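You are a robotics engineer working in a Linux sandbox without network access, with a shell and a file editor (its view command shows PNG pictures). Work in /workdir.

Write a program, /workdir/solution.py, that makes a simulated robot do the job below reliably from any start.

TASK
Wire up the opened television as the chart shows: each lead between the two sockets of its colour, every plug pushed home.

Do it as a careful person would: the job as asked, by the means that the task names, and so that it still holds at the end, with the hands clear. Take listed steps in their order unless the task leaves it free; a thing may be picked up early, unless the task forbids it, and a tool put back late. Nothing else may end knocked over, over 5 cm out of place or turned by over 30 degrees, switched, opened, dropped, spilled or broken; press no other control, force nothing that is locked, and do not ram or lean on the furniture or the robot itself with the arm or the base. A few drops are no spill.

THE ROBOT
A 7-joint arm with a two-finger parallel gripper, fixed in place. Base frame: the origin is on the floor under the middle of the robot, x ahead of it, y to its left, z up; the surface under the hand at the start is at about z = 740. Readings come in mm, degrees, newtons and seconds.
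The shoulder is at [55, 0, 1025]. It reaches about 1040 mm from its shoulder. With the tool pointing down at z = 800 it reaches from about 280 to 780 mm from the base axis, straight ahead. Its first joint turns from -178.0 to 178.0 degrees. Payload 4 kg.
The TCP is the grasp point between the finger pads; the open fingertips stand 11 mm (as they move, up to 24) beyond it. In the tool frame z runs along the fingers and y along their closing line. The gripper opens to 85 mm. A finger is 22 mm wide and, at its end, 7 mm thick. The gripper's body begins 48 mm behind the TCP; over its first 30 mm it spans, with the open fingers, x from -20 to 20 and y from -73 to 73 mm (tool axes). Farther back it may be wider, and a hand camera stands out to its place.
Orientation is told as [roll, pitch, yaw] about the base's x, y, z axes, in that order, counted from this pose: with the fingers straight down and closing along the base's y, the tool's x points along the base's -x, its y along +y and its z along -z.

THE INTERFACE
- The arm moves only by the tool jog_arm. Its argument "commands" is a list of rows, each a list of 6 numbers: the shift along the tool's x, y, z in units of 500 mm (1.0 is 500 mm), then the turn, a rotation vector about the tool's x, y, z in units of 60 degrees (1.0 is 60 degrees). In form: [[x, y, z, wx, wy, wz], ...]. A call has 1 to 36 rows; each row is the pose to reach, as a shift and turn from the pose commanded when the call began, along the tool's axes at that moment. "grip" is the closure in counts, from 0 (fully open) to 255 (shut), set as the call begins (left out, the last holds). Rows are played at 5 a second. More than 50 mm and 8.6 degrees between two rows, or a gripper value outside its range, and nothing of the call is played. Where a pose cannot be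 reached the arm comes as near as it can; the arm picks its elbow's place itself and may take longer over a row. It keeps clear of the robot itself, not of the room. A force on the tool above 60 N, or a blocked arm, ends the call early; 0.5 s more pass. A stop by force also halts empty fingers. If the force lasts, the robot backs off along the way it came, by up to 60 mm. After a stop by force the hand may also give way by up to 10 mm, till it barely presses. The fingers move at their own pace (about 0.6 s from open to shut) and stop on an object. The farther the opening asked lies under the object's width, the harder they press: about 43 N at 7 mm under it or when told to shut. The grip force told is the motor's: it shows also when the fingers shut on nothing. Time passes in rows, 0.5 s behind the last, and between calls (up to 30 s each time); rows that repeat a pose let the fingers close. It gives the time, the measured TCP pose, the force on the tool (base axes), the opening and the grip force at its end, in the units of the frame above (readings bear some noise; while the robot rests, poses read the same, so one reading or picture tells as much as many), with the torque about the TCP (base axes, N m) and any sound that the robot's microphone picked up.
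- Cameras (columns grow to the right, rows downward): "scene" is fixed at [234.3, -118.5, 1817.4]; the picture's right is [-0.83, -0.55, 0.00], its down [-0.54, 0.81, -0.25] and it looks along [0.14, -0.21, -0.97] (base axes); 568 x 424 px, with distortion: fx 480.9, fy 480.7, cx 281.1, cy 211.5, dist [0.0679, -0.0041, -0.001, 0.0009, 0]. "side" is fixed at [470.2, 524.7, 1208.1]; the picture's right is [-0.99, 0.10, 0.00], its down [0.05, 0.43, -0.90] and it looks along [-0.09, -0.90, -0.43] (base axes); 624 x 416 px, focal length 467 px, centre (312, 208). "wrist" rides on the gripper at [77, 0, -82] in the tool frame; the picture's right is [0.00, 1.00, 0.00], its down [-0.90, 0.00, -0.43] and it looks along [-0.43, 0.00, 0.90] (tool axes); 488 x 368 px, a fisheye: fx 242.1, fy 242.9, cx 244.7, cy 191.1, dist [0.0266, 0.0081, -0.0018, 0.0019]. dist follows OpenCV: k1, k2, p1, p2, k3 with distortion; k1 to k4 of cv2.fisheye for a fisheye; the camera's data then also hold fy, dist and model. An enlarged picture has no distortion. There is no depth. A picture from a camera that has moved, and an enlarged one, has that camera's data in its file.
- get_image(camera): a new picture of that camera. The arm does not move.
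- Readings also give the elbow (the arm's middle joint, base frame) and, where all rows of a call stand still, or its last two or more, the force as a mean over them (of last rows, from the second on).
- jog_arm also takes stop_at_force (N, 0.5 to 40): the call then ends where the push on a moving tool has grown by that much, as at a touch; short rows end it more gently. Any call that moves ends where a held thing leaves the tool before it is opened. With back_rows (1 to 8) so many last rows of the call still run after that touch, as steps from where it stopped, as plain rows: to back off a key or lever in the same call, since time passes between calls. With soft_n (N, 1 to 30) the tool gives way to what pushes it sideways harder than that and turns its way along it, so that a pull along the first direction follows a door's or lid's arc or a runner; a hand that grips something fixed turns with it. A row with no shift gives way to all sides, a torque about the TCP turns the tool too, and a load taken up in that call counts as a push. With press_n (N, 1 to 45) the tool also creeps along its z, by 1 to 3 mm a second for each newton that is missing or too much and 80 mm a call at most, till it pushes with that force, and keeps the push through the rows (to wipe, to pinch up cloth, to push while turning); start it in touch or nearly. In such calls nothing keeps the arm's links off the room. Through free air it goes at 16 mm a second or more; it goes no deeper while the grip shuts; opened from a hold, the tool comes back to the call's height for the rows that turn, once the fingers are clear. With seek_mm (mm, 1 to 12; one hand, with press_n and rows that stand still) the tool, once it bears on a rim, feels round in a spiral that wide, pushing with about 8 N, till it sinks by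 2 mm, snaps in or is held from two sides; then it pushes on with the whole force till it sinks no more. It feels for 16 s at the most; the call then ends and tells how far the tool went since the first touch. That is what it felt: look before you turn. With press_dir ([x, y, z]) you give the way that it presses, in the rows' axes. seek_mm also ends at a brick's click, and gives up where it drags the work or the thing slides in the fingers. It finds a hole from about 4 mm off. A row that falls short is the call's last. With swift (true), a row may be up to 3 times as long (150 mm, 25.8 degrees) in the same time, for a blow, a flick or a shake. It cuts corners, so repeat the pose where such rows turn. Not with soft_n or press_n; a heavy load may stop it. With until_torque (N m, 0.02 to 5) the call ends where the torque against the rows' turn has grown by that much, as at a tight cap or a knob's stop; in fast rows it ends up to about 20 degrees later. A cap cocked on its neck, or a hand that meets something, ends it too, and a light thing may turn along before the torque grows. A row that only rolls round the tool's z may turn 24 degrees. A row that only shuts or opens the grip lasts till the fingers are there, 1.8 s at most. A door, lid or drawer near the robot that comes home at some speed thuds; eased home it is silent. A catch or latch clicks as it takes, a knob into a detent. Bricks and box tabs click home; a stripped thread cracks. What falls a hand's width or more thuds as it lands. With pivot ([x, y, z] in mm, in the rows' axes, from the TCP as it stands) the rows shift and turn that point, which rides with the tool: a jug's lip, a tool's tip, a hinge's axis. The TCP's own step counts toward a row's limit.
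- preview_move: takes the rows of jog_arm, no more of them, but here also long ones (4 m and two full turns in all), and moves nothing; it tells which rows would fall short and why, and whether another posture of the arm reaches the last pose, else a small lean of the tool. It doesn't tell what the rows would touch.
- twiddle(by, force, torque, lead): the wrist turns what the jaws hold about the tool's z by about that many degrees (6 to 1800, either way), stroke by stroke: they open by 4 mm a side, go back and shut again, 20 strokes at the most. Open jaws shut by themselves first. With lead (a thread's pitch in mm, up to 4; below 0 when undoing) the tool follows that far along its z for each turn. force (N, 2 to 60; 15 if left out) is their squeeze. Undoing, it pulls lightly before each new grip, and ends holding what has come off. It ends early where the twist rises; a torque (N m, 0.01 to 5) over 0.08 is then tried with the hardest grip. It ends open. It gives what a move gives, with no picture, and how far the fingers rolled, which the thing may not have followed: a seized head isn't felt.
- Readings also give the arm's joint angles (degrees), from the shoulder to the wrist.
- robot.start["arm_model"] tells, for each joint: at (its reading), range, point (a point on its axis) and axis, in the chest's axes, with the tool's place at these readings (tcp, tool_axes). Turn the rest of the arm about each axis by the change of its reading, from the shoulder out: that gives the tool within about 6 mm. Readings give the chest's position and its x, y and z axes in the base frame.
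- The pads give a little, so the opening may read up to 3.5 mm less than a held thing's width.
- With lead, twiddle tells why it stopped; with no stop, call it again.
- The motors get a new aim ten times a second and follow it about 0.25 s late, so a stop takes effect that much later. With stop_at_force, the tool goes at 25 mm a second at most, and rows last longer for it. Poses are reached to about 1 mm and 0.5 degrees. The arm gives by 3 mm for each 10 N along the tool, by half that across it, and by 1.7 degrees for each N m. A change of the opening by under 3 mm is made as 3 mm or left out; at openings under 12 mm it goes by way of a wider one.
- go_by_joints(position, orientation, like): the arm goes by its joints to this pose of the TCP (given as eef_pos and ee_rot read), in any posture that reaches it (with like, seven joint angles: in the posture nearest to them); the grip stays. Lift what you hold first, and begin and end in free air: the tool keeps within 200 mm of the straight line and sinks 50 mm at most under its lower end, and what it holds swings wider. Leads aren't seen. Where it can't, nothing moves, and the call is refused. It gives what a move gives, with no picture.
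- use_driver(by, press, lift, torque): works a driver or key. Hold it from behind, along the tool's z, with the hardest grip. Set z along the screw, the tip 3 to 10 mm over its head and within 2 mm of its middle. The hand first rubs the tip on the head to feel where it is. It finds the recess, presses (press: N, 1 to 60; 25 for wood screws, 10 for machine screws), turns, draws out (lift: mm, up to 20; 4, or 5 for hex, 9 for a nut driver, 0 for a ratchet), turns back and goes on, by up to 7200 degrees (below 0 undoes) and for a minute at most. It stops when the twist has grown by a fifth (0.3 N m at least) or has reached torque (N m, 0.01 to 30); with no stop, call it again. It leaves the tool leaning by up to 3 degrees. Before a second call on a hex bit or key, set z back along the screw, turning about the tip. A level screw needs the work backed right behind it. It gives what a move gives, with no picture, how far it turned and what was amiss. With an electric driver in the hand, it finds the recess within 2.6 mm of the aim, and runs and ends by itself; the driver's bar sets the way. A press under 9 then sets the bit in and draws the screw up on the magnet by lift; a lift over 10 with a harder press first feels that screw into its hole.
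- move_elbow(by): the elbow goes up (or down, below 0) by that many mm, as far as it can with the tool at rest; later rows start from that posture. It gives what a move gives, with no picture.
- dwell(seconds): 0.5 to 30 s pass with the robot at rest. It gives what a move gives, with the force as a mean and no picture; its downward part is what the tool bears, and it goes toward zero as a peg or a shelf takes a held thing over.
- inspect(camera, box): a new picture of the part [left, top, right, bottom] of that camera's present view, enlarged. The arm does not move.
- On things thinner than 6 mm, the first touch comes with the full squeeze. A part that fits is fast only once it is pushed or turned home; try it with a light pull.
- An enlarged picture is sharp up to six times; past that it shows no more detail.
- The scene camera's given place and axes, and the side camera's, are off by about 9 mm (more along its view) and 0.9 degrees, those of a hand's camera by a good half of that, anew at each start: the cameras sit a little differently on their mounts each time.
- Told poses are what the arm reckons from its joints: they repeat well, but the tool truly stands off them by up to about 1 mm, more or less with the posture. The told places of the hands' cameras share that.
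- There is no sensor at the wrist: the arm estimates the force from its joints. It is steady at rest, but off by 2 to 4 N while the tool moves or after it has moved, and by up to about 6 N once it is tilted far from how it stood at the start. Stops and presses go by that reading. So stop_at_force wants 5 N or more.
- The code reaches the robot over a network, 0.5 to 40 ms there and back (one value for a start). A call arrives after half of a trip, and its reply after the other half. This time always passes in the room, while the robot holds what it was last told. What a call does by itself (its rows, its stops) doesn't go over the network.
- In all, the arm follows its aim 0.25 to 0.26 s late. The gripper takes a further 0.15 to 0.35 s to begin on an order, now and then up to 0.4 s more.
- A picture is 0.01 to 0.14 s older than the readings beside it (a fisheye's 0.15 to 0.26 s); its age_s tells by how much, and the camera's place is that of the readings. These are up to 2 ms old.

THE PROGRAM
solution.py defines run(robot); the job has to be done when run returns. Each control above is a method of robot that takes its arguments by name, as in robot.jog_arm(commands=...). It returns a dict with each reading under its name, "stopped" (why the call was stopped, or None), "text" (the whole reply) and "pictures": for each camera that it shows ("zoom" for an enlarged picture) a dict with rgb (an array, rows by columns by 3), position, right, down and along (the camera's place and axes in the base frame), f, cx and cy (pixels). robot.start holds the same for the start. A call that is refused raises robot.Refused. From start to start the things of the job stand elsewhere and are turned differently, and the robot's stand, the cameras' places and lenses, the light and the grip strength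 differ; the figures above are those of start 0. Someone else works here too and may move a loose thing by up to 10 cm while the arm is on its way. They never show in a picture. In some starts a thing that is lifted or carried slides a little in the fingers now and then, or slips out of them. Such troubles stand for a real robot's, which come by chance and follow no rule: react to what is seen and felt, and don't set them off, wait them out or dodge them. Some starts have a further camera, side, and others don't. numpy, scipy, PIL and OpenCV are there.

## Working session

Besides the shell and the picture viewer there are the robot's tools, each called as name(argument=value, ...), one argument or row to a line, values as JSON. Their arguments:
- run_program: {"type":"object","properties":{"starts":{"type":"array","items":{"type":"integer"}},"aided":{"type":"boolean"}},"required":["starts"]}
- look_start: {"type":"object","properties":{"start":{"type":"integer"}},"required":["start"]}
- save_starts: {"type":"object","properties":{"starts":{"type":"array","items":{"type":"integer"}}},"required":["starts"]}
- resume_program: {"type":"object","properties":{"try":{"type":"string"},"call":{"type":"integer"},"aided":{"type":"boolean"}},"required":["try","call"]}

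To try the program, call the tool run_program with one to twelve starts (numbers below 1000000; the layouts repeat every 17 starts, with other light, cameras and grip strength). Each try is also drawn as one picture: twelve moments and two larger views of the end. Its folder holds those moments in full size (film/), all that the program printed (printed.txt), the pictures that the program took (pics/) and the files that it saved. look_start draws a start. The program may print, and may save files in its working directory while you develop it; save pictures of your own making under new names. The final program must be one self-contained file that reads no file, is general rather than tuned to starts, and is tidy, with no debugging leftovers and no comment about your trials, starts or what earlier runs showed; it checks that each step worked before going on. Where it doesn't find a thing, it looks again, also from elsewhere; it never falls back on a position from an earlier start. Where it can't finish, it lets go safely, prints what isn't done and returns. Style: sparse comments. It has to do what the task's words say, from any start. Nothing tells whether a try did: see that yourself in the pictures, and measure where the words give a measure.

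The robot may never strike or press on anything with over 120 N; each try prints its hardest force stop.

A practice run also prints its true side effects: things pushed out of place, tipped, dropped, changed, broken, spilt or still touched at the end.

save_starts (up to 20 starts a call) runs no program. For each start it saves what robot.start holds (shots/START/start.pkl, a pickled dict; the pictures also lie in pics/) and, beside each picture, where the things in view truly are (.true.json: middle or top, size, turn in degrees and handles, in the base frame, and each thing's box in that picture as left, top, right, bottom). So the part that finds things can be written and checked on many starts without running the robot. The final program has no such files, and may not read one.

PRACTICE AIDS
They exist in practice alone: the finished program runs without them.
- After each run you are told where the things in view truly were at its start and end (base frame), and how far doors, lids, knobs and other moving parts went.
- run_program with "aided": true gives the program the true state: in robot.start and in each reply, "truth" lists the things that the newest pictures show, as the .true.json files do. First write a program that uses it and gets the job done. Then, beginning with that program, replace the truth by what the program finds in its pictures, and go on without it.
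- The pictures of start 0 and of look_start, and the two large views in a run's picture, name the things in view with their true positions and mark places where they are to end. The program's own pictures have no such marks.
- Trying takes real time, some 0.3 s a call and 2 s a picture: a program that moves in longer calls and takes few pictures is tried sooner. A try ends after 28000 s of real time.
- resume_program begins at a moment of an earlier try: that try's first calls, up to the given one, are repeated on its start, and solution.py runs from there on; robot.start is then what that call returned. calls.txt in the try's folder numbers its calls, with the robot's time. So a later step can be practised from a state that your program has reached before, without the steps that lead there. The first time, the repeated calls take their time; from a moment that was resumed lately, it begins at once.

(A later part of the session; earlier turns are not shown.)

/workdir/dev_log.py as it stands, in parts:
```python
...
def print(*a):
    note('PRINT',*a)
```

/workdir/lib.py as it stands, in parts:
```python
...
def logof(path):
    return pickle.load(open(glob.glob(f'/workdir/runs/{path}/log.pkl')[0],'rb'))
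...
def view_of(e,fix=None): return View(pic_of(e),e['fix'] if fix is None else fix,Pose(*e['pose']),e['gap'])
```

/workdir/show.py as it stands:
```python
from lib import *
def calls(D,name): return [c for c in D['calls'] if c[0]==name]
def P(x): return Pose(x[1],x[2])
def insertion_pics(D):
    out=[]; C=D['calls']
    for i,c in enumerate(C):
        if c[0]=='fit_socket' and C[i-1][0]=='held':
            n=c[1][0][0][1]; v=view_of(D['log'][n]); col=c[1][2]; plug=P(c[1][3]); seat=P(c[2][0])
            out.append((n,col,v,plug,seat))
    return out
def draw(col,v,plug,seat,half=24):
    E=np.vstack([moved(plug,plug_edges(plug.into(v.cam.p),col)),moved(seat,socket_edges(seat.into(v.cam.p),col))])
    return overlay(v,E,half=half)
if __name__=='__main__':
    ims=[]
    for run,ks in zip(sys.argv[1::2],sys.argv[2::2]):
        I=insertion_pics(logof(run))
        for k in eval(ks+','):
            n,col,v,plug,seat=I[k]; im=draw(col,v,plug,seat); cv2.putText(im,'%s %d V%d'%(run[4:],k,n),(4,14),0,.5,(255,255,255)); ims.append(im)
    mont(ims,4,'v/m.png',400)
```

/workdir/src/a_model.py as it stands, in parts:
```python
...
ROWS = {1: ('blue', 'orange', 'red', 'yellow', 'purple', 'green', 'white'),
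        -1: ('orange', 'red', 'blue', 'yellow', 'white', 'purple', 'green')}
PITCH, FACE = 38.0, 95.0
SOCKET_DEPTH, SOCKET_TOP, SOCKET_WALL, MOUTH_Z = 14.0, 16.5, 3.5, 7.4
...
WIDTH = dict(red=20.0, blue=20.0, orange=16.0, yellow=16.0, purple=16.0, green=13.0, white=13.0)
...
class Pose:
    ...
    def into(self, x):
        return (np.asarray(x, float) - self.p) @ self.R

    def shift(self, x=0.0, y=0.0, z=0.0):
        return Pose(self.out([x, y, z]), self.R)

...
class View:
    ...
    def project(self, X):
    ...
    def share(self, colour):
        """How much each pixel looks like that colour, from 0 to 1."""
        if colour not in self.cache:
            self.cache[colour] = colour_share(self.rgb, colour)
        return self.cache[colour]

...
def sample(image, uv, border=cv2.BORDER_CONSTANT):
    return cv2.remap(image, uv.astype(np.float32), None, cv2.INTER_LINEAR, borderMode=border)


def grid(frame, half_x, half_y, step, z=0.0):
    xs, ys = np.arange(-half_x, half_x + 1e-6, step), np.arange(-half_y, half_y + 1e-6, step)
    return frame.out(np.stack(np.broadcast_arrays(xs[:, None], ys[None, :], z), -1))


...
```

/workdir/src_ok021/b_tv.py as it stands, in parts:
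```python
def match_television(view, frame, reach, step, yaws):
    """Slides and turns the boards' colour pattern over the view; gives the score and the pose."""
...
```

```bash
cd /workdir; cat src/c_fit.py src/d_leads.py src/g_plan.py
```

```text
def blocked(eye, X, low, high):
    """Which points a box hides from the eye."""
    with np.errstate(divide='ignore', invalid='ignore'):
        a, b = (np.asarray(low) - X) / (eye - X), (np.asarray(high) - X) / (eye - X)
    enter, leave = np.minimum(a, b).max(-1), np.maximum(a, b).min(-1)
    return (enter < leave) & (leave > 0) & (enter < 1)


OUTLINE, CREASE, DARK = 0, 1, 2


def box_edges(eye, low, high, bevel, count):
    """Rows of (point, direction along the edge, direction across it, kind) on a bevelled box's visible edges."""
    low, high, rows = np.add(low, bevel), np.subtract(high, bevel), []
    axes = np.eye(3)
    for k in range(3):
        i, j = (k + 1) % 3, (k + 2) % 3
        for si in (-1, 1):
            for sj in (-1, 1):
                X = np.empty((count[k], 3))
                X[:, k] = low[k] + (high[k] - low[k]) * (np.arange(count[k]) + 0.5) / count[k]
                X[:, i], X[:, j] = (high if si > 0 else low)[i], (high if sj > 0 else low)[j]
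                sight = unit(eye - X[count[k] // 2])
                facing = si * sight[i], sj * sight[j]
                if max(facing) <= 0 or 0 < min(facing) < 0.08:
                    continue
                brims = np.array([si * axes[i], sj * axes[j]])
                across = unit(sight[i] * axes[j] - sight[j] * axes[i])
                across = across * np.sign(across @ brims.sum(0))
                crease = min(facing) > 0
                rows.append(np.c_[X + bevel * (brims.mean(0) if crease else brims[(brims @ across).argmax()]),
                                  np.tile(np.r_[axes[k], across, CREASE if crease else OUTLINE], (count[k], 1))])
    return np.vstack(rows)


def relief_edges(eye):
    """The black cone where the cord leaves a plug."""
    sight = unit(eye - [BACK, 0, 0])
    across, rows = unit(np.cross([1.0, 0, 0], sight)), []
    for side in (-1, 1):
        base, end = np.array([BACK, 0, 0]) + side * RELIEF[0] * across, \
            np.array([BACK - RELIEF[2], 0, 0]) + side * RELIEF[1] * across
        rows += [np.r_[base + t * (end - base), unit(end - base), side * across, DARK] for t in (0.3, 0.55, 0.8)]
    if sight[0] < -0.15:
        near = unit(sight * [0, 1, 1])
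        for a in np.radians(np.linspace(-50, 50, 7)):
            radial = np.cos(a) * near + np.sin(a) * across
            rows.append(np.r_[[BACK, 0, 0] + RELIEF[0] * radial, np.cross([1.0, 0, 0], radial), radial, DARK])
    return np.array(rows)


def plug_edges(eye, colour, seated=False):
    half = WIDTH[colour] / 2
    body = np.array([[BACK, -half, -HALF_HEIGHT], [SHOULDER, half, HALF_HEIGHT]])
    nose = np.array([[SHOULDER, NOSE_INSET - half, -NOSE_HALF_HEIGHT], [TIP, half - NOSE_INSET, NOSE_HALF_HEIGHT]])
    cord = np.array([[BACK - 12, -RELIEF[0], -RELIEF[0]], [BACK - 0.1, RELIEF[0], RELIEF[0]]])
    E = box_edges(eye, *body, BEVEL, (14, 12, 8))
    behind = E[:, :3] - 30 * unit(eye - E[:, :3])
    E = E[~blocked(eye, behind, *cord)]
    behind = E[:, :3] - 30 * unit(eye - E[:, :3])
    E[blocked(eye, behind, *nose), 9] = CREASE
    parts = [E[~blocked(eye, E[:, :3], *nose)], relief_edges(eye)]
    if not seated:
        E = box_edges(eye, *nose, NOSE_BEVEL, (5, 9, 4))
        E = E[E[:, 0] > SHOULDER + 0.5]
        parts.append(E[~blocked(eye, E[:, :3] - 30 * unit(eye - E[:, :3]), *(body + [[0.3], [-0.3]]))])
    return np.vstack([parts[0]] + [E[~blocked(eye, E[:, :3], *(body + [[0.3], [-0.3]]))] for E in parts[1:]])


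def mouth_edges(colour):
    """The dark opening of a socket, in the frame of its plug."""
    half, rows = WIDTH[colour] / 2 - MOUTH[0], []
    for s in (-1, 1):
        rows += [[SHOULDER, y, s * MOUTH[1], 0, 1, 0, 0, 0, s, DARK] for y in np.linspace(-half, half, 10)[1:-1]]
        rows += [[SHOULDER, s * half, z, 0, 0, 1, 0, s, 0, DARK] for z in np.linspace(-MOUTH[1], MOUTH[1], 9)[1:-1]]
    return np.array(rows, float)


def moved(pose, E):
    return np.c_[pose.out(E[:, :3]), E[:, 3:6] @ pose.R.T, E[:, 6:9] @ pose.R.T, E[:, 9]]


def edge_normals(view, E):
    uv = view.project(E[:, :3])
    normal = unit(view.project(E[:, :3] + 0.1 * E[:, 3:6]) - uv)[:, ::-1] * [1, -1]
    return normal * np.where(((view.project(E[:, :3] + 0.1 * E[:, 6:9]) - uv) * normal).sum(1) < 0, -1, 1)[:, None]


def edge_strength(view, uv, normal, kind, colour, width=1.0):
    """How much the picture looks like an edge of that kind; `uv` holds a row of places for each edge point."""
    tones, normal, kind = view.tones(), normal[:, None], kind[:, None]
    along = 1.2 * normal[..., ::-1] * [1, -1]
    slope = sum(s * sample(tones, uv + s * width * normal + t * along, cv2.BORDER_REPLICATE)
                for s in (-1, 1) for t in (-1, 1)) / 4
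    darkness = ramp(sample(tones, uv - (width + 1) * normal).max(-1), 4.9, 4.2)
    strength = np.where(kind == DARK, np.maximum(slope.max(-1), 0) * 1.7 * darkness, np.linalg.norm(slope, axis=-1))
    if colour:
        within, beyond = (sample(view.share(colour), uv + s * (width + 1.5) * normal) for s in (-1, 1))
        strength *= np.where(kind == OUTLINE, (0.15 + 0.85 * within) * (1 - 0.4 * beyond),
                             np.where(kind == CREASE, 0.15 + 0.85 * np.minimum(within, beyond), 1))
    return strength


def edge_offsets(view, E, colour, reach):
    """Searches across each edge point; gives the normals, the offsets (px) and the edges' strengths."""
    uv, normal = view.project(E[:, :3]), edge_normals(view, E)
    reach = max(2, int(round(reach * view.scale(E[0, :3]))))
    steps = np.arange(-reach - 1, reach + 2)
    strength = edge_strength(view, uv[:, None] + steps[None, :, None] * normal[:, None], normal, E[:, 9], colour)
    peak = (strength[:, 1:-1] >= strength[:, 2:]) & (strength[:, 1:-1] >= strength[:, :-2])
    k = (peak * np.sqrt(strength[:, 1:-1]) * np.exp(-0.6 * (steps[1:-1] / reach) ** 2)).argmax(1) + 1
    a, b, c = (strength[np.arange(len(k)), k + d] for d in (-1, 0, 1))
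    offset = steps[k] + np.clip((a - c) / (2 * (a - 2 * b + c) - 1e-9), -0.5, 0.5)
    return normal, offset, b * peak.any(1) * view.inside(uv, 3)


def scan(views, pose, edges, colour, step, penalty=0.0, **spans):
    """Tries a model at all shifts and turns within these spans; gives the best pose and its score."""
    axes = [spans.get(name, (0, 0)) for name in ('x', 'y', 'z', 'roll', 'pitch', 'yaw')]
    moves = np.array(list(itertools.product(*[np.arange(a[0], a[1] + 1e-6, (*a, step)[2]) for a in axes])))
    turns, total, count = Rotation.from_rotvec(moves[:, 3:], degrees=True).as_matrix(), np.zeros(len(moves)), 0
    for view in views:
        E = edges(view, pose)
        E = E[view.inside(view.project(pose.out(E[:, :3])), 3)]
        if len(E):
            uv = view.project(pose.out(np.einsum('kij,nj->nki', turns, E[:, :3]) + moves[:, :3]))
            width = max(1.0, 0.6 * step * view.scale(pose.out(E[0, :3])))
            strength = edge_strength(view, uv, edge_normals(view, moved(pose, E)), E[:, 9], colour, width)
            total, count = total + np.tanh(strength / 0.12).sum(0), count + len(E)
    scores = total / max(count, 15) - penalty * np.linalg.norm(moves * [1, 1, 1, 0.25, 0.25, 0.25], axis=1)
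    return pose.nudge(moves[scores.argmax()]), scores.max()


def settle(views, pose, edges, colour, reaches, slack):
    """Moves a model until its edges lie on those in the views; gives the pose and the share that do."""
    prior, hold, agreement = pose, np.diag(1 / np.square(slack)), 0.0
    for reach in reaches:
        J, misses, weights, kinds = [], [], [], []
        for view in views:
            E = edges(view, pose)
            E = E[view.inside(view.project(pose.out(E[:, :3])), 3)]
            if not len(E):
                continue
            normal, offset, strength = edge_offsets(view, moved(pose, E), colour, reach)
            X = pose.out(E[:, :3])
            uv, scale = view.project(X), view.scale(X[0])
            pull = np.stack([((view.project(X + 0.01 * axis) - uv) * normal).sum(1) for axis in pose.R.T], 1)
            pull /= 0.01 * scale
            J.append(np.c_[pull, np.radians(np.cross(E[:, :3], pull))])
            misses.append(offset / scale)
            weights.append(ramp(strength, 0.008, 0.06))
            kinds.append(np.where(E[:, 9] == CREASE, 0.4, 1.0))
        if not J:
            return pose, 0.0
        J, misses, weights, kinds = np.vstack(J), *map(np.concatenate, (misses, weights, kinds))
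        drift = prior.inverse() * pose
        drift = np.r_[drift.p @ drift.R, Rotation.from_matrix(drift.R).as_rotvec(degrees=True)]
        step = np.zeros(6)
        for width in (0.8, 0.5, 0.3, 0.3):
            w = 4 * kinds * weights / (1 + ((misses - J @ step) / max(width * reach, 0.2)) ** 2) ** 2
            step = np.linalg.solve(J.T * w @ J + hold, J.T * w @ misses - hold @ drift)
        pose = pose.nudge(step)
        agreement = (kinds * weights * np.exp(-((misses - J @ step) / 0.45) ** 2)).sum() / max(kinds.sum(), 20)
    return pose, agreement


def fit_mouths(views, tv):
    E = np.vstack([moved(socket_pose(*s), mouth_edges(s[1])) for s in SOCKETS])

    def edges(view, pose):
        sight = unit(pose.into(view.cam.p) - E[:, :3])
        seen = E[sight[:, 1] * np.sign(E[:, 1]) < -0.3]
        return seen[~view.hidden(pose.out(seen[:, :3]))]

    found, _ = scan(views, tv, edges, None, 1.0, x=(-8, 8), y=(-8, 8), z=(-1, 2), yaw=(-1.6, 1.6, 0.4))
    found, agreement = settle(views, found, edges, None, (1.2, 1, 0.8, 0.6), (3, 3, 1, 0.02, 0.02, 1))
    return found.lift((tv.p[2] - found.p[2]) / 2), agreement


def fit_plug(views, pose, colour, reaches=(3, 2.5, 1.8, 1.2, 0.8, 0.6), slack=(8, 8, 8, 25, 25, 25), seated=False):
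    def edges(view, at):
        E = plug_edges(at.into(view.cam.p), colour, seated)
        return E[~view.hidden(at.out(E[:, :3]))]

    return settle(views, pose, edges, colour, reaches, slack)


def socket_edges(eye, colour):
    """A socket's long upper edges and its mouth, in the frame of its plug."""
    half = WIDTH[colour] / 2 - 1
    E = box_edges(eye, (SHOULDER, -half, -MOUTH_Z), (SHOULDER + SOCKET_DEPTH, half, SOCKET_TOP - MOUTH_Z), BEVEL, (1, 8, 1))
    E = E[(E[:, 2] > 0) & (E[:, 4] > 0.5)]
    return np.vstack([E] + [mouth_edges(colour)] * int(unit(eye - [SHOULDER, 0, 0])[0] < -0.3))


def fit_socket(view, seat, colour, plug):
    """Measures a socket behind the plug that stands before it."""
    boxes = [np.array([s.min(0) - 0.5, s.max(0) + 0.5]) for s in plug_solids(colour)[:2]]

    def edges(_, at):
        E = socket_edges(at.into(view.cam.p), colour)
        X = at.out(E[:, :3])
        return E[~np.any([view.hidden(X)] + [blocked(plug.into(view.cam.p), plug.into(X), *box) for box in boxes], 0)]

    found, _ = scan([view], seat, edges, None, 0.25, 0.03, y=(-4, 4), z=(-3, 3))
    found, agreement = settle([view], found, edges, None, (0.6, 0.4, 0.4), (0.02, 1, 1, 0.02, 0.02, 0.02))
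    return same_range(view, seat, found), agreement


def fit_held(view, hold, colour, seated=False):
    """Measures a plug between the fingers, where it can slide and turn on the pads and sit a little askew."""
    def edges(_, at):
        E = plug_edges(at.into(view.cam.p), colour, seated)
        return E[np.abs(E[:, 1]) < WIDTH[colour] / 2 - BEVEL - 0.2]

    def merit(fit):
        """The cone has to be black, and the nose must not be: that would be the socket's mouth."""
        cone, body, nose = (sample(view.tones(), view.project(grid(fit[0].shift(x), 1, 2, 1, z))).max(-1).mean()
                            for x, z in ((BACK - 3, CORD), (0, HALF_HEIGHT), (TIP - 2, NOSE_HALF_HEIGHT)))
        doubt = ramp(body - nose, 0.6, 1.0) + ramp(body - cone, 0.4, 0.1)
        return fit[1] - 0.008 * apart(fit[0], expected) - 0.4 * doubt

    askew, expected, fits = 0.3 + 4 * max(view.gap - WIDTH[colour] - 0.2, 0), view.hand * hold, []
    for pitch in (0, -15, 15, -30, 30, -45, 45):
        plug = expected * Pose(np.zeros(3), turn(0, pitch))
        plug, _ = scan([view], plug, edges, colour, 0.3, 0.025, x=(-9, 9), pitch=(-12, 12, 1.5))
        plug, agreement = settle([view], plug, edges, colour, (0.9, 0.7, 0.6), (0.4, 0.5, 0.4, askew, 2, askew))
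        fits.append((same_range(view, expected, plug), agreement))
        if seated or merit(fits[0]) > 0.68:
            break
    plug, agreement = max(fits, key=merit)
    return view.hand.inverse() * plug, agreement


def fit_joint(view, seat, colour):
    """How far a plug stands out of its socket, seen from above; None if there is no plug."""
    half = WIDTH[colour] / 2 + SOCKET_WALL

    def socket(_, at):
        E = box_edges(at.into(view.cam.p), (SHOULDER, -half, -MOUTH_Z),
                      (SHOULDER + SOCKET_DEPTH, half, SOCKET_TOP - MOUTH_Z), BEVEL, (10, 14, 1))
        return E[(E[:, 2] > 2) & ((E[:, 0] > SHOULDER + BEVEL) | (np.abs(E[:, 1]) > half - SOCKET_WALL))]

    def plug(_, at):
        E = plug_edges(at.into(view.cam.p), colour, True)
        return E[E[:, 0] < SHOULDER - 2]

    seat, _ = scan([view], seat, socket, colour, 0.3, 0.03, x=(-3, 3), y=(-3, 3))
    seat, _ = settle([view], seat, socket, colour, (0.8, 0.6), (1, 1, 0.1, 0.1, 0.1, 0.3))
    found, _ = scan([view], seat, plug, colour, 0.3, x=(-9, 1.5), y=(-0.6, 0.6))
    found, agreement = settle([view], found, plug, colour, (0.8, 0.6), (1, 0.5, 0.1, 0.3, 0.3, 1))
    filled = sample(view.share(colour), view.project(grid(found.shift(-4), 7, 4, 1, HALF_HEIGHT))).mean()
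    return -seat.into(found.p)[0] if agreement > 0.4 and filled > 0.5 else None


def same_range(view, expected, found):
    """One picture tells little about distance, so that stays as expected."""
    sight = unit(found.p - view.cam.p)
    return Pose(found.p - sight * (sight @ (found.p - expected.p)), found.R)


def corners(low, high):
    return np.array([[x, y, z] for x in (low[0], high[0]) for y in (low[1], high[1]) for z in (low[2], high[2])])


def plug_solids(colour):
    """Corner points of the nose, the body, the black cone and the first bit of cord."""
    half, turns = WIDTH[colour] / 2, np.radians(np.arange(0, 360, 45))
    hoop = np.c_[0 * turns, np.cos(turns), np.sin(turns)]
    end = BACK - RELIEF[2]
    return (corners((SHOULDER, NOSE_INSET - half, -NOSE_HALF_HEIGHT), (TIP, half - NOSE_INSET, NOSE_HALF_HEIGHT)),
            corners((BACK, -half, -HALF_HEIGHT), (SHOULDER, half, HALF_HEIGHT)),
            np.vstack([hoop * RELIEF[0] + [BACK, 0, 0], hoop * RELIEF[1] + [end, 0, 0]]),
            np.vstack([hoop * CORD + [end, 0, 0], hoop * CORD + [end - 9, 0, 0]]))


def stencils(solids, R, size):
    """Filters for the colour and for the black of a plug that is turned by R and seen along z."""
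    labels = np.zeros((2 * size + 1, 2 * size + 1), np.uint8)
    for k in (range(4) if R[2, 0] > 0 else (3, 2, 1, 0)):
        points = np.round(((solids[k] @ R.T)[:, 1::-1] + size) * 16).astype(np.int32)
        cv2.fillConvexPoly(labels, cv2.convexHull(points), k + 1, shift=4)
    rim = (cv2.dilate(((labels > 0) & (labels < 4)).astype(np.uint8), np.ones((7, 7), np.uint8)) > 0) & (labels == 0)
    nose, body, cone, cord = (labels == k for k in (1, 2, 3, 4))
    solid = body + 2.0 * nose + 1.5 * cord
    colour = solid / solid.sum() - (rim + 2.0 * cone) / (rim + 2.0 * cone).sum()
    black = 0.3 * (cone / max(cone.sum(), 15) - body / body.sum())
    return colour.astype(np.float32), black.astype(np.float32)


def search_plug(views, colour, points, rotations, keep=1):
    """Tries a plug at all these points, turned in all these ways; gives the best (score, pose) pairs."""
    centre, size, solids = points.mean(0), 30, plug_solids(colour)
    reach = int(np.linalg.norm(points - centre, axis=1).max() * 1.2) + 2
    scores = np.zeros((len(rotations), len(points)), np.float32)
    for view in views:
        sight = unit(centre - view.cam.p)
        right = unit(np.cross(view.cam.R[:, 1], sight))
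        facing = Pose(centre, np.c_[right, np.cross(sight, right), sight])
        uv = view.project(grid(facing, reach + size, reach + size, 1.0))
        patches = [sample(view.share(c), uv) for c in (colour, 'black')]
        q, distance = facing.into(points), np.linalg.norm(centre - view.cam.p)
        at = (q[:, 1::-1] * distance / (distance + q[:, 2:]) + reach)[None]
        for k, R in enumerate(rotations):
            found = sum(cv2.matchTemplate(patch, stencil, cv2.TM_CCORR)
                        for patch, stencil in zip(patches, stencils(solids, facing.R.T @ R, size)))
            scores[k] += sample(found, at)[0] / len(views)
    best = []
    for k in np.argsort(-scores.max(1)):
        pose = Pose(points[scores[k].argmax()], rotations[k])
        if len(best) < keep and all(apart(pose, other) > 4 for _, other in best):
            best.append((float(scores[k].max()), pose))
    return best


def apart(a, b):
    """How far a plug's corners move between two poses."""
    box = corners((BACK, -8, -HALF_HEIGHT), (TIP, 8, HALF_HEIGHT))
    return np.linalg.norm(a.out(box) - b.out(box), axis=1).max()


def lattice(frame, half_x, half_y, heights, step=1.0):
    return np.vstack([grid(frame, half_x, half_y, step, z).reshape(-1, 3) for z in heights])


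def ridge(view, colour, lines):
    """How clearly a cord of that colour runs along each of the lines."""
    across = unit(np.cross(np.gradient(lines, axis=1), UP))
    left, on, right = (sample(view.share(colour), view.project(lines + d * across)) for d in (-6, 0, 6))
    return (on - (left + right) / 2).mean(1)


def tail(view, colour, plug, length=36.0):
    """How clearly a cord leaves the plug, and points along it."""
    s = np.arange(2.0, length, 2.0)
    lines = plug.out([np.c_[BACK - RELIEF[2] - s, slope * s + bend * s * s, 0 * s]
                      for slope in np.linspace(-0.4, 0.4, 13) for bend in np.linspace(-0.012, 0.012, 13)])
    scores = ridge(view, colour, lines)
    return scores.max(), lines[scores.argmax()]


def spot_plugs(view, colour, frame, half, allowed):
    """Plugs of a colour that lie about level at the height of the frame, the clearest first."""
    cells = grid(frame, *half, 1.5)
    disc = cv2.getStructuringElement(cv2.MORPH_ELLIPSE, (7, 7)).astype(np.float32)
    share = sample(view.share(colour), view.project(cells))
    fill = cv2.filter2D(share, -1, disc / disc.sum())
    fill = (fill > 0.75) * (cv2.GaussianBlur(share, (0, 0), 4) - cv2.GaussianBlur(share, (0, 0), 14)) * allowed(cells)
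    found = []
    for _ in range(10):
        i, j = np.unravel_index(fill.argmax(), fill.shape)
        if fill[i, j] < 0.2:
            break
        cv2.circle(fill, (int(j), int(i)), 10, 0, -1)
        points = lattice(Pose(cells[i, j]), 8, 8, [0])
        fits = [search_plug([view], colour, points, [turn(first + yaw) for yaw in range(0, 60, 7)])[0]
                for first in range(0, 360, 60)]
        fits = [(score + 0.5 * tail(view, colour, pose)[0], pose) for score, pose in fits if score > 0.35]
        score, pose = max(fits, key=lambda fit: fit[0], default=(0, None))
        if score > 0.55 and all(np.linalg.norm(pose.p - other.p) > 12 for _, other in found):
            found.append((score, pose))
    return sorted(found, key=lambda f: -f[0])


def trace_cord(view, colour, a, b, z):
    """Points along the cord between two plugs, as a smooth curve that keeps to its colour."""
    ends = [plug.out([BACK - RELIEF[2] - 2, 0, 0]) for plug in (a, b)]
    t = np.linspace(0, 1, 90)[:, None]
    curve = ((1 - t) ** 2 * ((1 + 2 * t) * ends[0] - 120 * t * a.R[:, 0])
             + t ** 2 * ((3 - 2 * t) * ends[1] - 120 * (1 - t) * b.R[:, 0]))
    curve[:, 2] = z + (curve[:, 2] - z) * np.abs(2 * t[:, 0] - 1) ** 4
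    across, offsets = unit(np.cross(np.gradient(curve, axis=0), UP)), np.arange(-50, 50.1, 0.5)
    cells = curve[:, None] + offsets[None, :, None] * across[:, None]
    gain = cv2.GaussianBlur(sample(view.share(colour), view.project(cells)), (9, 1), 2.0)
    bend = 0.12 * (offsets[:, None] - offsets[None, :]) ** 2
    total, back = -0.05 * offsets ** 2, []
    for row in gain:
        options = total[None, :] - bend
        back.append(options.argmax(1))
        total = options.max(1) + row
    path = [(total - 0.05 * offsets ** 2).argmax()]
    for step in back[:0:-1]:
        path.append(step[path[-1]])
    return cells[np.arange(len(cells)), path[::-1]]


NO_BUMPS = np.zeros((0, 4))


class Lead:
    """A loose lead as one picture shows it."""

    def __init__(self, view, colour, found, level):
        self.view, self.colour, self.cord, self.covered = view, colour, np.zeros((0, 3)), 0.0
        best, self.plugs = found[0][0], [found[0][1]]
        for (score_a, a), (score_b, b) in itertools.combinations(found[:4], 2):
            if 45 < np.linalg.norm(a.p - b.p) < SPAN + 20:
                cord = trace_cord(view, colour, a, b, level)
                score = min(score_a, score_b) + ridge(view, colour, cord[None]).mean() - 0.4
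                if score > best:
                    best, self.plugs, self.cord = score, [a, b], cord
        self.clarity = best
        if len(self.cord):
            line = np.vstack([self.cord, (self.cord[1:] + self.cord[:-1]) / 2]
                             + [plug.out(np.linspace([BACK + 2, 0, 5], [TIP - 3, 0, 5], 20)) for plug in self.plugs])
            shares = {c: sample(view.share(c), view.project(line)[None])[0] for c in WIDTH}
            own = shares.pop(colour)
            self.covered = min(ramp(np.max(list(shares.values()), 0) - own, 0.2, 0.7).sum() / 3, 1.0)

    def bumps(self):
        """Rows of x, y, radius and top that cover the lead."""
        rows = [np.c_[self.cord[:, :2], np.full(len(self.cord), CORD + 1.5), self.cord[:, 2] + CORD]]
        for plug in self.plugs:
            half = WIDTH[self.colour] / 2 - 2
            X = grid(plug.shift(x=-2), 14, half, half / 2).reshape(-1, 3)
            rows.append(np.c_[X[:, :2], np.full(len(X), 4.0), X[:, 2] + HALF_HEIGHT])
        return np.vstack(rows)


def hand_points(opening):
    """Points on the underside of the fingers and of their links."""
    profile = [(-1, 0), (2, 0), (5, 0), (8, 0), (11, 4), (13, 8), (26, 38), (37, 40), (50, 62), (60, 85)]
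    return np.array([[x, side * (opening / 2 + out), up - FINGERTIP] for out, up in profile for side in (-1, 1)
                     for x in np.linspace(-FINGER_HALF_WIDTH, FINGER_HALF_WIDTH, 7)])


def intrusion(tv, X, home, bumps=NO_BUMPS):
    """How far these points must rise to be clear of the table, the television and the leads."""
    q, boxes = tv.into(X), list(PARTS)
    for side, colour in SOCKETS:
        x, half = socket_pose(side, colour).p[0], WIDTH[colour] / 2 + SOCKET_WALL
        front = FACE - (SHOULDER - BACK if (side, colour) in home else 0)
        boxes.append((x - half, x + half, *sorted((side * front, side * (FACE + SOCKET_DEPTH))), SOCKET_TOP))
    x0, x1, y0, y1, top = np.array(boxes, float).T[:, :, None]
    over = (q[:, 0] > x0 - 1) & (q[:, 0] < x1 + 1) & (q[:, 1] > y0 - 1) & (q[:, 1] < y1 + 1)
    depth = (np.where(over, top, TABLE) - q[:, 2]).max()
    bumps = bumps[np.linalg.norm(bumps[:, :2] - X[:, :2].mean(0), axis=1) < 60]
    over = np.linalg.norm(bumps[:, None, :2] - X[:, :2], axis=-1) < bumps[:, 2:3]
    return np.where(over, bumps[:, 3:] - X[:, 2], -np.inf).max(initial=depth + 1.2)


Grasp = collections.namedtuple('Grasp', 'cost hand opening')


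def plan_grasp(arm, tv, colour, plug, bumps, home):
    """The cheapest way to take a plug by its sides."""
    yaw, pitch, roll = plug.angles()
    options = []
    for tilt, room, ahead in itertools.product((0, -8, 8, -16, 16, -24, 24), (12, 8, 5), (7.5, 6, 9.5)):
        R = arm.leaned(Pose(plug.p, turn(yaw, np.clip(pitch, -20, 30), np.clip(roll, -25, 25) + tilt)).shift(-ahead, 0, DEPTH)).R
        hand, opening = Pose(plug.p, R).shift(-ahead, 0, DEPTH), WIDTH[colour] + room
        points = np.vstack([hand_points(opening), hand_points(opening - room / 2 - 1)[:14]])
        rise = max(intrusion(tv, hand.out(points), home, bumps), 0)
        hand = hand.shift(z=rise / R[2, 2])
        skew = abs((hand.inverse() * plug).angles()[2])
        x, y, _ = tv.into(hand.p)
        cost = (rise + 3 * max(rise - 7, 0) + 0.3 * skew + 0.012 * (12 - room) ** 2 + 0.03 * (12 - room)
                + 0.3 * abs(ahead - 7.5) + 6 * (rise > 4.2) + 4 * abs(arm.excess(hand, -4))
                + 0.15 * np.degrees(np.arccos(min(R[2, 2], 1.0))) + 20 * (x > 130 and abs(y) < 310)
                + 2 * ramp(abs(arm.twist(hand)), 100, 160) + 50 * (abs(arm.twist(hand)) > 168))
        options.append(Grasp(cost, hand, opening))
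    return min(options, key=lambda option: option.cost)


def plan_pinch(arm, tv, lead, plug, home, opening=15):
    """The cheapest way to take a cord behind its plug, with the fingertips just clear of what is under it."""
    view, options = lead.view, []
    line = tail(view, lead.colour, plug, 54)[1]
    others = np.max([view.share(c) for c in WIDTH if c != lead.colour], 0)
    for k in range(5, len(line) - 2):
        ahead = line[k - 2] - line[k + 2]
        place = Pose(line[k], turn(np.degrees(np.arctan2(ahead[1], ahead[0]))))
        hand = arm.leaned(place.lift(FINGERTIP))
        rise = intrusion(tv, hand.out(hand_points(opening)), home)
        slack = rise - intrusion(tv, line[max(k - 5, 0):k + 6], home)
        crowd = sample(others, view.project(grid(place, 14, opening / 2 + 7, 1.5))).mean()
        clarity = ridge(view, lead.colour, line[None, k - 2:k + 3])[0]
        cost = 0.7 * max(slack, 0) + 60 * crowd + 0.1 * k - 8 * clarity + 50 * (abs(arm.twist(hand)) > 168)
        options.append(Grasp(cost, hand.lift(rise), opening))
    return min(options, key=lambda option: option.cost)


def arc():
    """Where a held plug is, (towards the other plug, up), while the other one keeps its place on the ground."""
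    angles = np.radians(np.linspace(0, 62, 9))
    radius = SPAN + TIP - 24 * (angles / angles[-1]) ** 2
    return np.c_[SPAN + TIP - radius * np.cos(angles), radius * np.sin(angles)]
```

```bash
cd /workdir; cat dev_log.py dev3.py dev_drop.py dev_turn.py summ.py sub.py; ls runs
```

```text
import pickle, traceback
LOG=[]; TAG=['']; TXT=open('log.txt','w'); ARM=[None]; CLOCK=[0,0]
np.set_printoptions(precision=2,suppress=True,linewidth=200)
def fmt(x):
    if isinstance(x,Pose): return 'P(%s|%s)'%(' '.join('%.2f'%v for v in x.p),' '.join('%.1f'%v for v in x.angles()))
    if isinstance(x,Grasp): return 'G(%.1f %s o%.0f)'%(x.cost,fmt(x.hand),x.opening)
    if isinstance(x,Lead): return 'L(%s cov%.1f cl%.2f %s)'%(x.colour,x.covered,x.clarity,[np.round(p.p[:2]).tolist() for p in x.plugs])
    if isinstance(x,View): return 'V%s'%getattr(x,'n','')
    if isinstance(x,(float,np.floating)): return '%.2f'%x
    if isinstance(x,np.ndarray): return str(x) if x.size<8 else 'A%s'%(x.shape,)
    if isinstance(x,(list,tuple)): return '['+', '.join(fmt(v) for v in x[:8])+']'
    if isinstance(x,(Job,Arm,set)): return ''
    return str(x)[:80]
def note(*a):
    TXT.write('%5.0f #%d '%tuple(CLOCK)+' '.join(str(x) for x in a)+'\n'); TXT.flush()
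_look=Arm.look
def look_logged(self, point, radius):
    v=_look(self,point,radius); v.n=len(LOG); CLOCK[1]+=1
    pic=dict(self.picture); pic['rgb']=cv2.imencode('.jpg',np.ascontiguousarray(pic['rgb']),[cv2.IMWRITE_JPEG_QUALITY,98,cv2.IMWRITE_JPEG_SAMPLING_FACTOR,cv2.IMWRITE_JPEG_SAMPLING_FACTOR_444])[1]
    LOG.append(dict(pic=pic,pose=(self.pose.p,self.pose.R),gap=self.gap,fix=self.fix.copy(),joints=self.joints,point=np.array(point),tag=TAG[0]))
    return v
Arm.look=look_logged
_read=Arm.read
def read_logged(self,reply):
    r=_read(self,reply); CLOCK[0]=reply['clock']; CLOCK[1]+=1
    if reply['stopped']: note('STOPPED',reply['stopped'],fmt(self.pose),'gap',self.gap,'F',self.force)
    if reply.get('sound'): note('SOUND',reply['sound'])
    return r
Arm.read=read_logged
CALLS=[]
def plain(x):
    if isinstance(x,Pose): return ('P',x.p,x.R)
    if isinstance(x,View): return ('V',getattr(x,'n',-1))
    if isinstance(x,(list,tuple)): return [plain(v) for v in x]
    if isinstance(x,(str,int,float,np.floating,np.ndarray)): return x
def traced(f,name,enter=False,args=True):
    def g(*a,**k):
        if enter: TAG[0]=name; note('>',name,*[fmt(x) for x in a])
        try: r=f(*a,**k)
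        except Mishap as e:
            if enter and not getattr(e,'seen',0): e.seen=1; note('MISHAP',name,e,'gap',a[0].arm.gap)
            raise
        CALLS.append((name,plain(a),plain(r)))
        extra=''
        if name in('press','take','pinch'): extra='F%s gap %.1f %s j3 %.0f'%(a[0].arm.force,a[0].arm.gap,fmt(a[0].arm.pose),a[0].arm.joints[2])
        if r is not None or name=='gape': note('  ',name,*([fmt(x) for x in a[2*(name=='press'):]] if args and not enter else []),'->',fmt(r),extra)
        return r
    return g
for n in 'survey measure take pinch set_aside lift lay bring lay_over insert begin finish review turn_over put_down secure locate'.split():
    if hasattr(Job,n): setattr(Job,n,traced(getattr(Job,n),n,True))
for n in 'press gape held'.split():
    if hasattr(Job,n): setattr(Job,n,traced(getattr(Job,n),n))
for n in 'fit_held fit_socket fit_joint find_television plan_pinch'.split(): globals()[n]=traced(globals()[n],n,args=False)
def dump(**k): pickle.dump(dict(log=LOG,calls=CALLS,**k),open('log.pkl','wb'))

_print=print
def print(*a):
    note('PRINT',*a)
def run(robot):
    job=Job(robot)
    try:
        job.work()
        job.arm.travel(job.arm.drawn_in(job.facing(-20,0,230,180)),950,rest=2,opening=85); job.arm.look(job.tv.p,170)
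    finally:
        dump(tv=(job.tv.p,job.tv.R)); _print(len(job.home),'home')
_carry=Job.carry; RNG=[None]; PLAN={}
def carry_dropping(self,colour,*goals,**options):
    if RNG[0] is None:
        RNG[0]=rng=np.random.default_rng(int(self.arm.lens['rgb'].sum())%100000+SEED)
        for c in WIDTH: PLAN[c]=[str(rng.choice(KINDS)),0]
    rng=RNG[0]; arm=self.arm; poses,last=[],arm.pose
    for g in goals: poses+=[arm.leaned(p) for p in arm.path(last,g,options.get('speed',45))]; last=g
    kind={'lift':'lift','bring':'bring','lay':'over' if options.get('speed')==35 else 'lay'}.get(TAG[0])
    if kind==PLAN[colour][0] and not PLAN[colour][1] and 'stop_at_force' not in options and len(poses)>2:
        k=rng.integers(1,len(poses)-1); PLAN[colour][1]=1; self.misses[colour].clear()
        arm.play(poses[:k]); note('DROP',colour,kind,k,len(poses),np.round(self.tv.into(arm.pose.p)))
        arm.play(poses[k:k+1]*4,grip=arm.counts(WIDTH[colour]+14)); arm.move(arm.pose.lift(25),rest=2); arm.grip(0)
        e=Mishap('dropped'); e.seen=1; raise e
    return _carry(self,colour,*goals,**options)
Job.carry=carry_dropping
SEED,KINDS=0,['lift','over','lay','lay','bring','bring']
_measure=Job.measure; DONE=set()
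def measure_turning(self,colour,guess,spread):
    plug=_measure(self,colour,guess,spread)
    n=len(self.open_sides(colour)); want=1+(list(WIDTH).index(colour)+SEED+int(self.tv.p[1]>-200))%2
    if colour not in DONE and n==want:
        DONE.add(colour); fake=plug*Pose([0,0,0],turn(0,0,85)); self.misses[colour][-2:]=[fake,fake]; note('DROP turn',colour,n)
        e=Mishap('turn'); e.seen=1; raise e
    if abs(plug.angles()[2])>15: note('DROP roll',colour,n,'%.0f'%plug.angles()[2])
    return plug
Job.measure=measure_turning
SEED=0
import sys,glob,re
for pat in sys.argv[1:]:
  for d in sorted(glob.glob(f'runs/{pat}*'),key=lambda d:(d.split('_')[0],int(re.sub(r'\D','',d.split('start')[1])))):
    try: T=open(d+'/log.txt').read().splitlines()
    except: continue
    G=[l.split('->')[1].strip() for l in T if ' gape ' in l]; g=[float(x) for x in G if x!='None']; out=''; ev=[]; ins=False
    for l in T:
        m=re.search(r'> insert +(\w+) .* (-?1)$',l)
        if m: out+=' '+m[1][:2]+('L' if m[2]=='1' else 'R'); ins=True
        if '> secure' in l: ins=False
        m=re.search(r'press +(\d+) [^>]*-> (\S+)',l)
        if m and not ins and int(m[1])>30: out+='+'
        if m and ins:
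            n,x=int(m[1]),float(m[2])
            if n==6: t0=x; out+=':'
            elif n>6: out+=('~' if 'P(' in l.split('->')[0] else '')+'%.0f'%(x-t0)+('' if n==26 else '!')
        if re.search('MISHAP|STOPPED|SOUND|> set_aside|  pinch|> turn_over|DROP|Error',l): ev.append('    '+re.sub(r'stopped in row \d+: |; the commanded.*?(?= P\()','',l)[:110])
    print(d[5:],'t',T[-1].split()[0],'gape %.1f..%.1f none %d'%(min(g+[9]),max(g+[-9]),len(G)-len(g)),out)
    if ev: print('\n'.join(ev[:44]))
def sub(f,a,b):
    f='/workdir/src/'+f; s=open(f).read(); assert s.count(a)>=1,(f,a); open(f,'w').write(s.replace(a,b,1))
def between(f,a,b,new):
    f='/workdir/src/'+f; s=open(f).read(); i=s.index(a); j=s.index(b,i) if b else len(s); open(f,'w').write(s[:i]+new+s[j:])
002_start15
003_start3
004_start3
005_start3
006_start3
007_start3
008_start3
009_start3
010_start3
011_start0
011_start11
011_start13
011_start15
011_start6
011_start9
012_start0
012_start15
012_start9
013_start6
014_start0
014_start1
014_start10
014_start11
014_start13
014_start2
014_start3
014_start4
014_start5
014_start7
014_start8
014_start9
015_start6
016_start6
017_start6
018_start6
019_start10
019_start11
019_start3
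019_start5
020_start11
021_start10
021_start11
021_start12
021_start14
021_start16
021_start9
022_start0
022_start1
022_start2
022_start4
023_start0
023_start1
024_start2
024_start4
024_start6
024_start7
025_start3
025_start6
```

```bash
cd /workdir; cat last.py inside.py; python3 last.py 900 021_start9:-1 021_start9:0 2>&1 | tail -3; ls runs/021_start9
```

```text
from show import *
ims=[]
for a in sys.argv[2:]:
    run,ns=a.split(':'); D=logof(run)
    for n in eval(ns+','):
        im=view_of(D['log'][n]).rgb[...,::-1].copy(); im=cv2.resize(im,(int(sys.argv[1]),int(sys.argv[1])*im.shape[0]//im.shape[1]),interpolation=cv2.INTER_AREA); cv2.putText(im,'%s V%d'%(run[4:],n%len(D['log'])),(4,14),0,.5,(0,255,255)); ims.append(im)
mont(ims,min(len(ims),max(2,1500//int(sys.argv[1]))),'v/m.png')
from show import *
def inside_views(run):
    D=logof(run); tv=Pose(*D['tv'])
    ns=[i for i,l in enumerate(D['log']) if np.linalg.norm(l['point']-tv.out([0,0,8]))<1]
    return D,tv,ns
if __name__=='__main__':
  ims=[]
  for a in sys.argv[1:]:
    run,col,ks=a.split(':'); D,tv,ns=inside_views(run); print(ns)
    for k in eval(ks+','):
        v=view_of(D['log'][ns[k]]); v.discount(view_of(D['log'][ns[0]]),tv.p[2])
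        uv=v.project(grid(tv,175,240,0.96))[::-1,::-1]
        im=sample(v.rgb,uv)[...,::-1].copy(); cv2.putText(im,'%s V%d'%(run[4:],ns[k]),(4,14),0,.5,(0,255,255))
        ims+=[im,cv2.cvtColor((255*sample(v.share(col),uv)).astype(np.uint8),cv2.COLOR_GRAY2BGR)]
  rows=[np.hstack(ims[i:i+2]) for i in range(0,len(ims),2)]
  cv2.imwrite('v/m.png',np.vstack(rows))
calls.txt
film
film.png
log.pkl
log.txt
pics
printed.txt
solution.py
```

View /workdir/v/m.png

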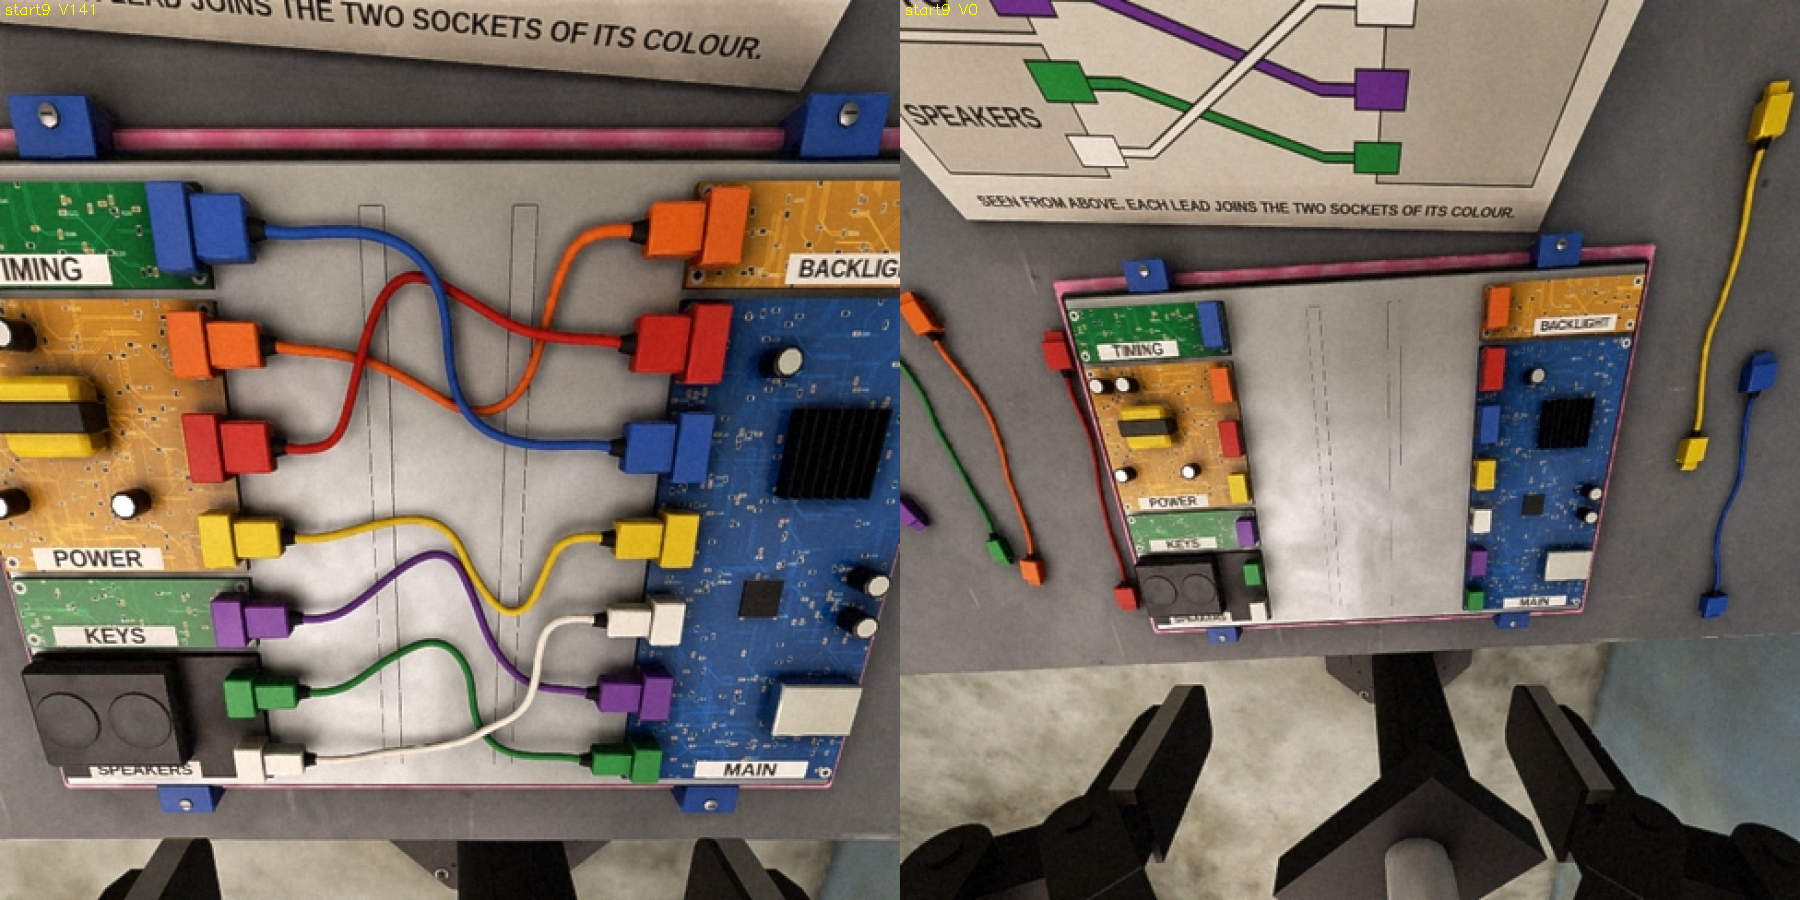

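```bash
cd /workdir; cat show.py; cat > t22.py <<'EOF'
from show import *
import glob
from scipy.optimize import linear_sum_assignment
def table(views, tv, side):
    tops=[tv.shift((3-k)*PITCH, side*(FACE+SOCKET_DEPTH/2), SOCKET_TOP) for k in range(7)]
    return np.array([[np.mean([sample(v.share(c), v.project(grid(t,6,3,1))).mean() for v in views]) for c in WIDTH] for t in tops])
rng=np.random.default_rng(0)
for d in sorted(glob.glob('runs/0[12]*')):
    try: D=logof(d[5:]); tv=Pose(*D['tv'])
    except Exception as e: continue
    if len(D['log'])<10 or D['log'][1]['tag']!='': continue
    fix=D['log'][-1]['fix']
    vs=[view_of(dict(D['log'][k],fix=fix)) for k in (1,)]
    t2=match_television(vs[0], tv, 30, 3, np.arange(-6, 6.1, 1))[1]
    out=[]
    for side in ROWS:
        T=table(vs,t2,side); r,c=linear_sum_assignment(-T); order=tuple(list(WIDTH)[k] for k in c)
        best=T[r,c].sum(); alt=[]
        for i,j in zip(r,c):
            U=T.copy(); U[i,j]=-9; a,b=linear_sum_assignment(-U); alt.append(U[a,b].sum())
        out.append('%s min %.2f margin %.2f'%(order==ROWS[side],T[r,c].min(),best-max(alt)))
    print(d[5:],np.round(tv.into(t2.p),1),out)
EOF
python3 t22.py
```

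```text
from lib import *
def calls(D,name): return [c for c in D['calls'] if c[0]==name]
def P(x): return Pose(x[1],x[2])
def insertion_pics(D):
    out=[]; C=D['calls']
    for i,c in enumerate(C):
        if c[0]=='fit_socket' and C[i-1][0]=='held':
            n=c[1][0][0][1]; v=view_of(D['log'][n]); col=c[1][2]; plug=P(c[1][3]); seat=P(c[2][0])
            out.append((n,col,v,plug,seat))
    return out
def draw(col,v,plug,seat,half=24):
    E=np.vstack([moved(plug,plug_edges(plug.into(v.cam.p),col)),moved(seat,socket_edges(seat.into(v.cam.p),col))])
    return overlay(v,E,half=half)
if __name__=='__main__':
    ims=[]
    for run,ks in zip(sys.argv[1::2],sys.argv[2::2]):
        I=insertion_pics(logof(run))
        for k in eval(ks+','):
            n,col,v,plug,seat=I[k]; im=draw(col,v,plug,seat); cv2.putText(im,'%s %d V%d'%(run[4:],k,n),(4,14),0,.5,(255,255,255)); ims.append(im)
    mont(ims,4,'v/m.png',400)
011_start0 [3. 3. 0.] ['True min 0.45 margin 1.06', 'False min 0.00 margin 0.00']
011_start11 [-9.  6.  0.] ['False min 0.00 margin 0.08', 'False min 0.00 margin 0.00']
011_start13 [ -9. -12.   0.] ['True min 0.79 margin 1.78', 'False min 0.00 margin 0.00']
011_start15 [3. 6. 0.] ['True min 0.60 margin 1.24', 'False min 0.00 margin 0.00']
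011_start6 [-6.  9.  0.] ['True min 0.81 margin 1.66', 'False min 0.00 margin 0.00']
011_start9 [-3.  3.  0.] ['True min 0.65 margin 1.51', 'False min 0.00 margin 0.00']
012_start0 [ 3.  0. -0.] ['True min 1.00 margin 2.00', 'True min 1.00 margin 2.00']
012_start9 [ 3. -0. -0.] ['True min 0.99 margin 1.99', 'True min 0.99 margin 1.99']
013_start6 [ 3.  0. -0.] ['True min 0.94 margin 1.94', 'True min 1.00 margin 2.00']
014_start0 [3. 0. 0.] ['True min 1.00 margin 2.00', 'True min 1.00 margin 2.00']
014_start1 [ 3. -0.  0.] ['True min 1.00 margin 2.00', 'True min 1.00 margin 2.00']
014_start10 [0. 0. 0.] ['True min 0.98 margin 1.98', 'True min 1.00 margin 2.00']
014_start11 [-3.  0.  0.] ['True min 0.99 margin 1.99', 'True min 1.00 margin 2.00']
014_start13 [3. 0. 0.] ['True min 1.00 margin 2.00', 'True min 1.00 margin 2.00']
014_start2 [3. 3. 0.] ['True min 0.91 margin 1.87', 'True min 1.00 margin 2.00']
014_start3 [0. 0. 0.] ['True min 0.93 margin 1.93', 'True min 1.00 margin 2.00']
014_start4 [3. 0. 0.] ['True min 0.88 margin 1.88', 'True min 1.00 margin 2.00']
014_start5 [ 3.  0. -0.] ['True min 0.93 margin 1.93', 'True min 0.98 margin 1.97']
014_start7 [ 3. -0. -0.] ['True min 0.81 margin 1.81', 'True min 1.00 margin 2.00']
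014_start8 [ 3. -0.  0.] ['True min 1.00 margin 2.00', 'True min 1.00 margin 2.00']
014_start9 [ 3. -0.  0.] ['True min 1.00 margin 2.00', 'True min 1.00 margin 2.00']
019_start10 [0. 0. 0.] ['True min 0.97 margin 1.97', 'True min 1.00 margin 2.00']
019_start11 [3. 0. 0.] ['True min 0.98 margin 1.98', 'True min 1.00 margin 2.00']
019_start3 [-0.  3. -0.] ['True min 0.86 margin 1.78', 'True min 1.00 margin 2.00']
019_start5 [0. 0. 0.] ['True min 0.94 margin 1.94', 'True min 1.00 margin 2.00']
021_start10 [0. 0. 0.] ['True min 0.97 margin 1.97', 'True min 1.00 margin 2.00']
021_start11 [ 3. -0.  0.] ['True min 0.96 margin 1.96', 'True min 1.00 margin 2.00']
021_start12 [ 3. -0.  0.] ['True min 0.95 margin 1.95', 'True min 1.00 margin 2.00']
021_start14 [ 3. -0. -0.] ['True min 0.90 margin 1.90', 'True min 1.00 margin 2.00']
021_start16 [3. 0. 0.] ['True min 0.94 margin 1.94', 'True min 1.00 margin 2.00']
021_start9 [ 3. -0. -0.] ['True min 1.00 margin 2.00', 'True min 1.00 margin 2.00']
022_start0 [ 3. -0.  0.] ['True min 1.00 margin 2.00', 'True min 1.00 margin 2.00']
022_start1 [3. 0. 0.] ['True min 1.00 margin 2.00', 'True min 1.00 margin 2.00']
022_start2 [ 3.  3. -0.] ['True min 0.92 margin 1.90', 'True min 1.00 margin 2.00']
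022_start4 [ 3.  0. -0.] ['True min 0.88 margin 1.88', 'True min 1.00 margin 2.00']
023_start0 [ 3. -0.  0.] ['True min 1.00 margin 2.00', 'True min 0.99 margin 1.99']
023_start1 [ 3. -0.  0.] ['True min 1.00 margin 2.00', 'True min 1.00 margin 2.00']
024_start2 [3. 3. 0.] ['True min 0.93 margin 1.89', 'True min 1.00 margin 2.00']
024_start4 [ 3. -0. -0.] ['True min 0.89 margin 1.89', 'True min 1.00 margin 2.00']
024_start6 [ 3. -0.  0.] ['True min 0.94 margin 1.94', 'True min 0.91 margin 1.90']
024_start7 [3. 0. 0.] ['True min 0.81 margin 1.80', 'True min 0.99 margin 1.99']
025_start3 [-0.  3.  0.] ['True min 0.86 margin 1.76', 'True min 1.00 margin 2.00']
025_start6 [3. 0. 0.] ['True min 0.94 margin 1.94', 'True min 1.00 margin 2.00']
```

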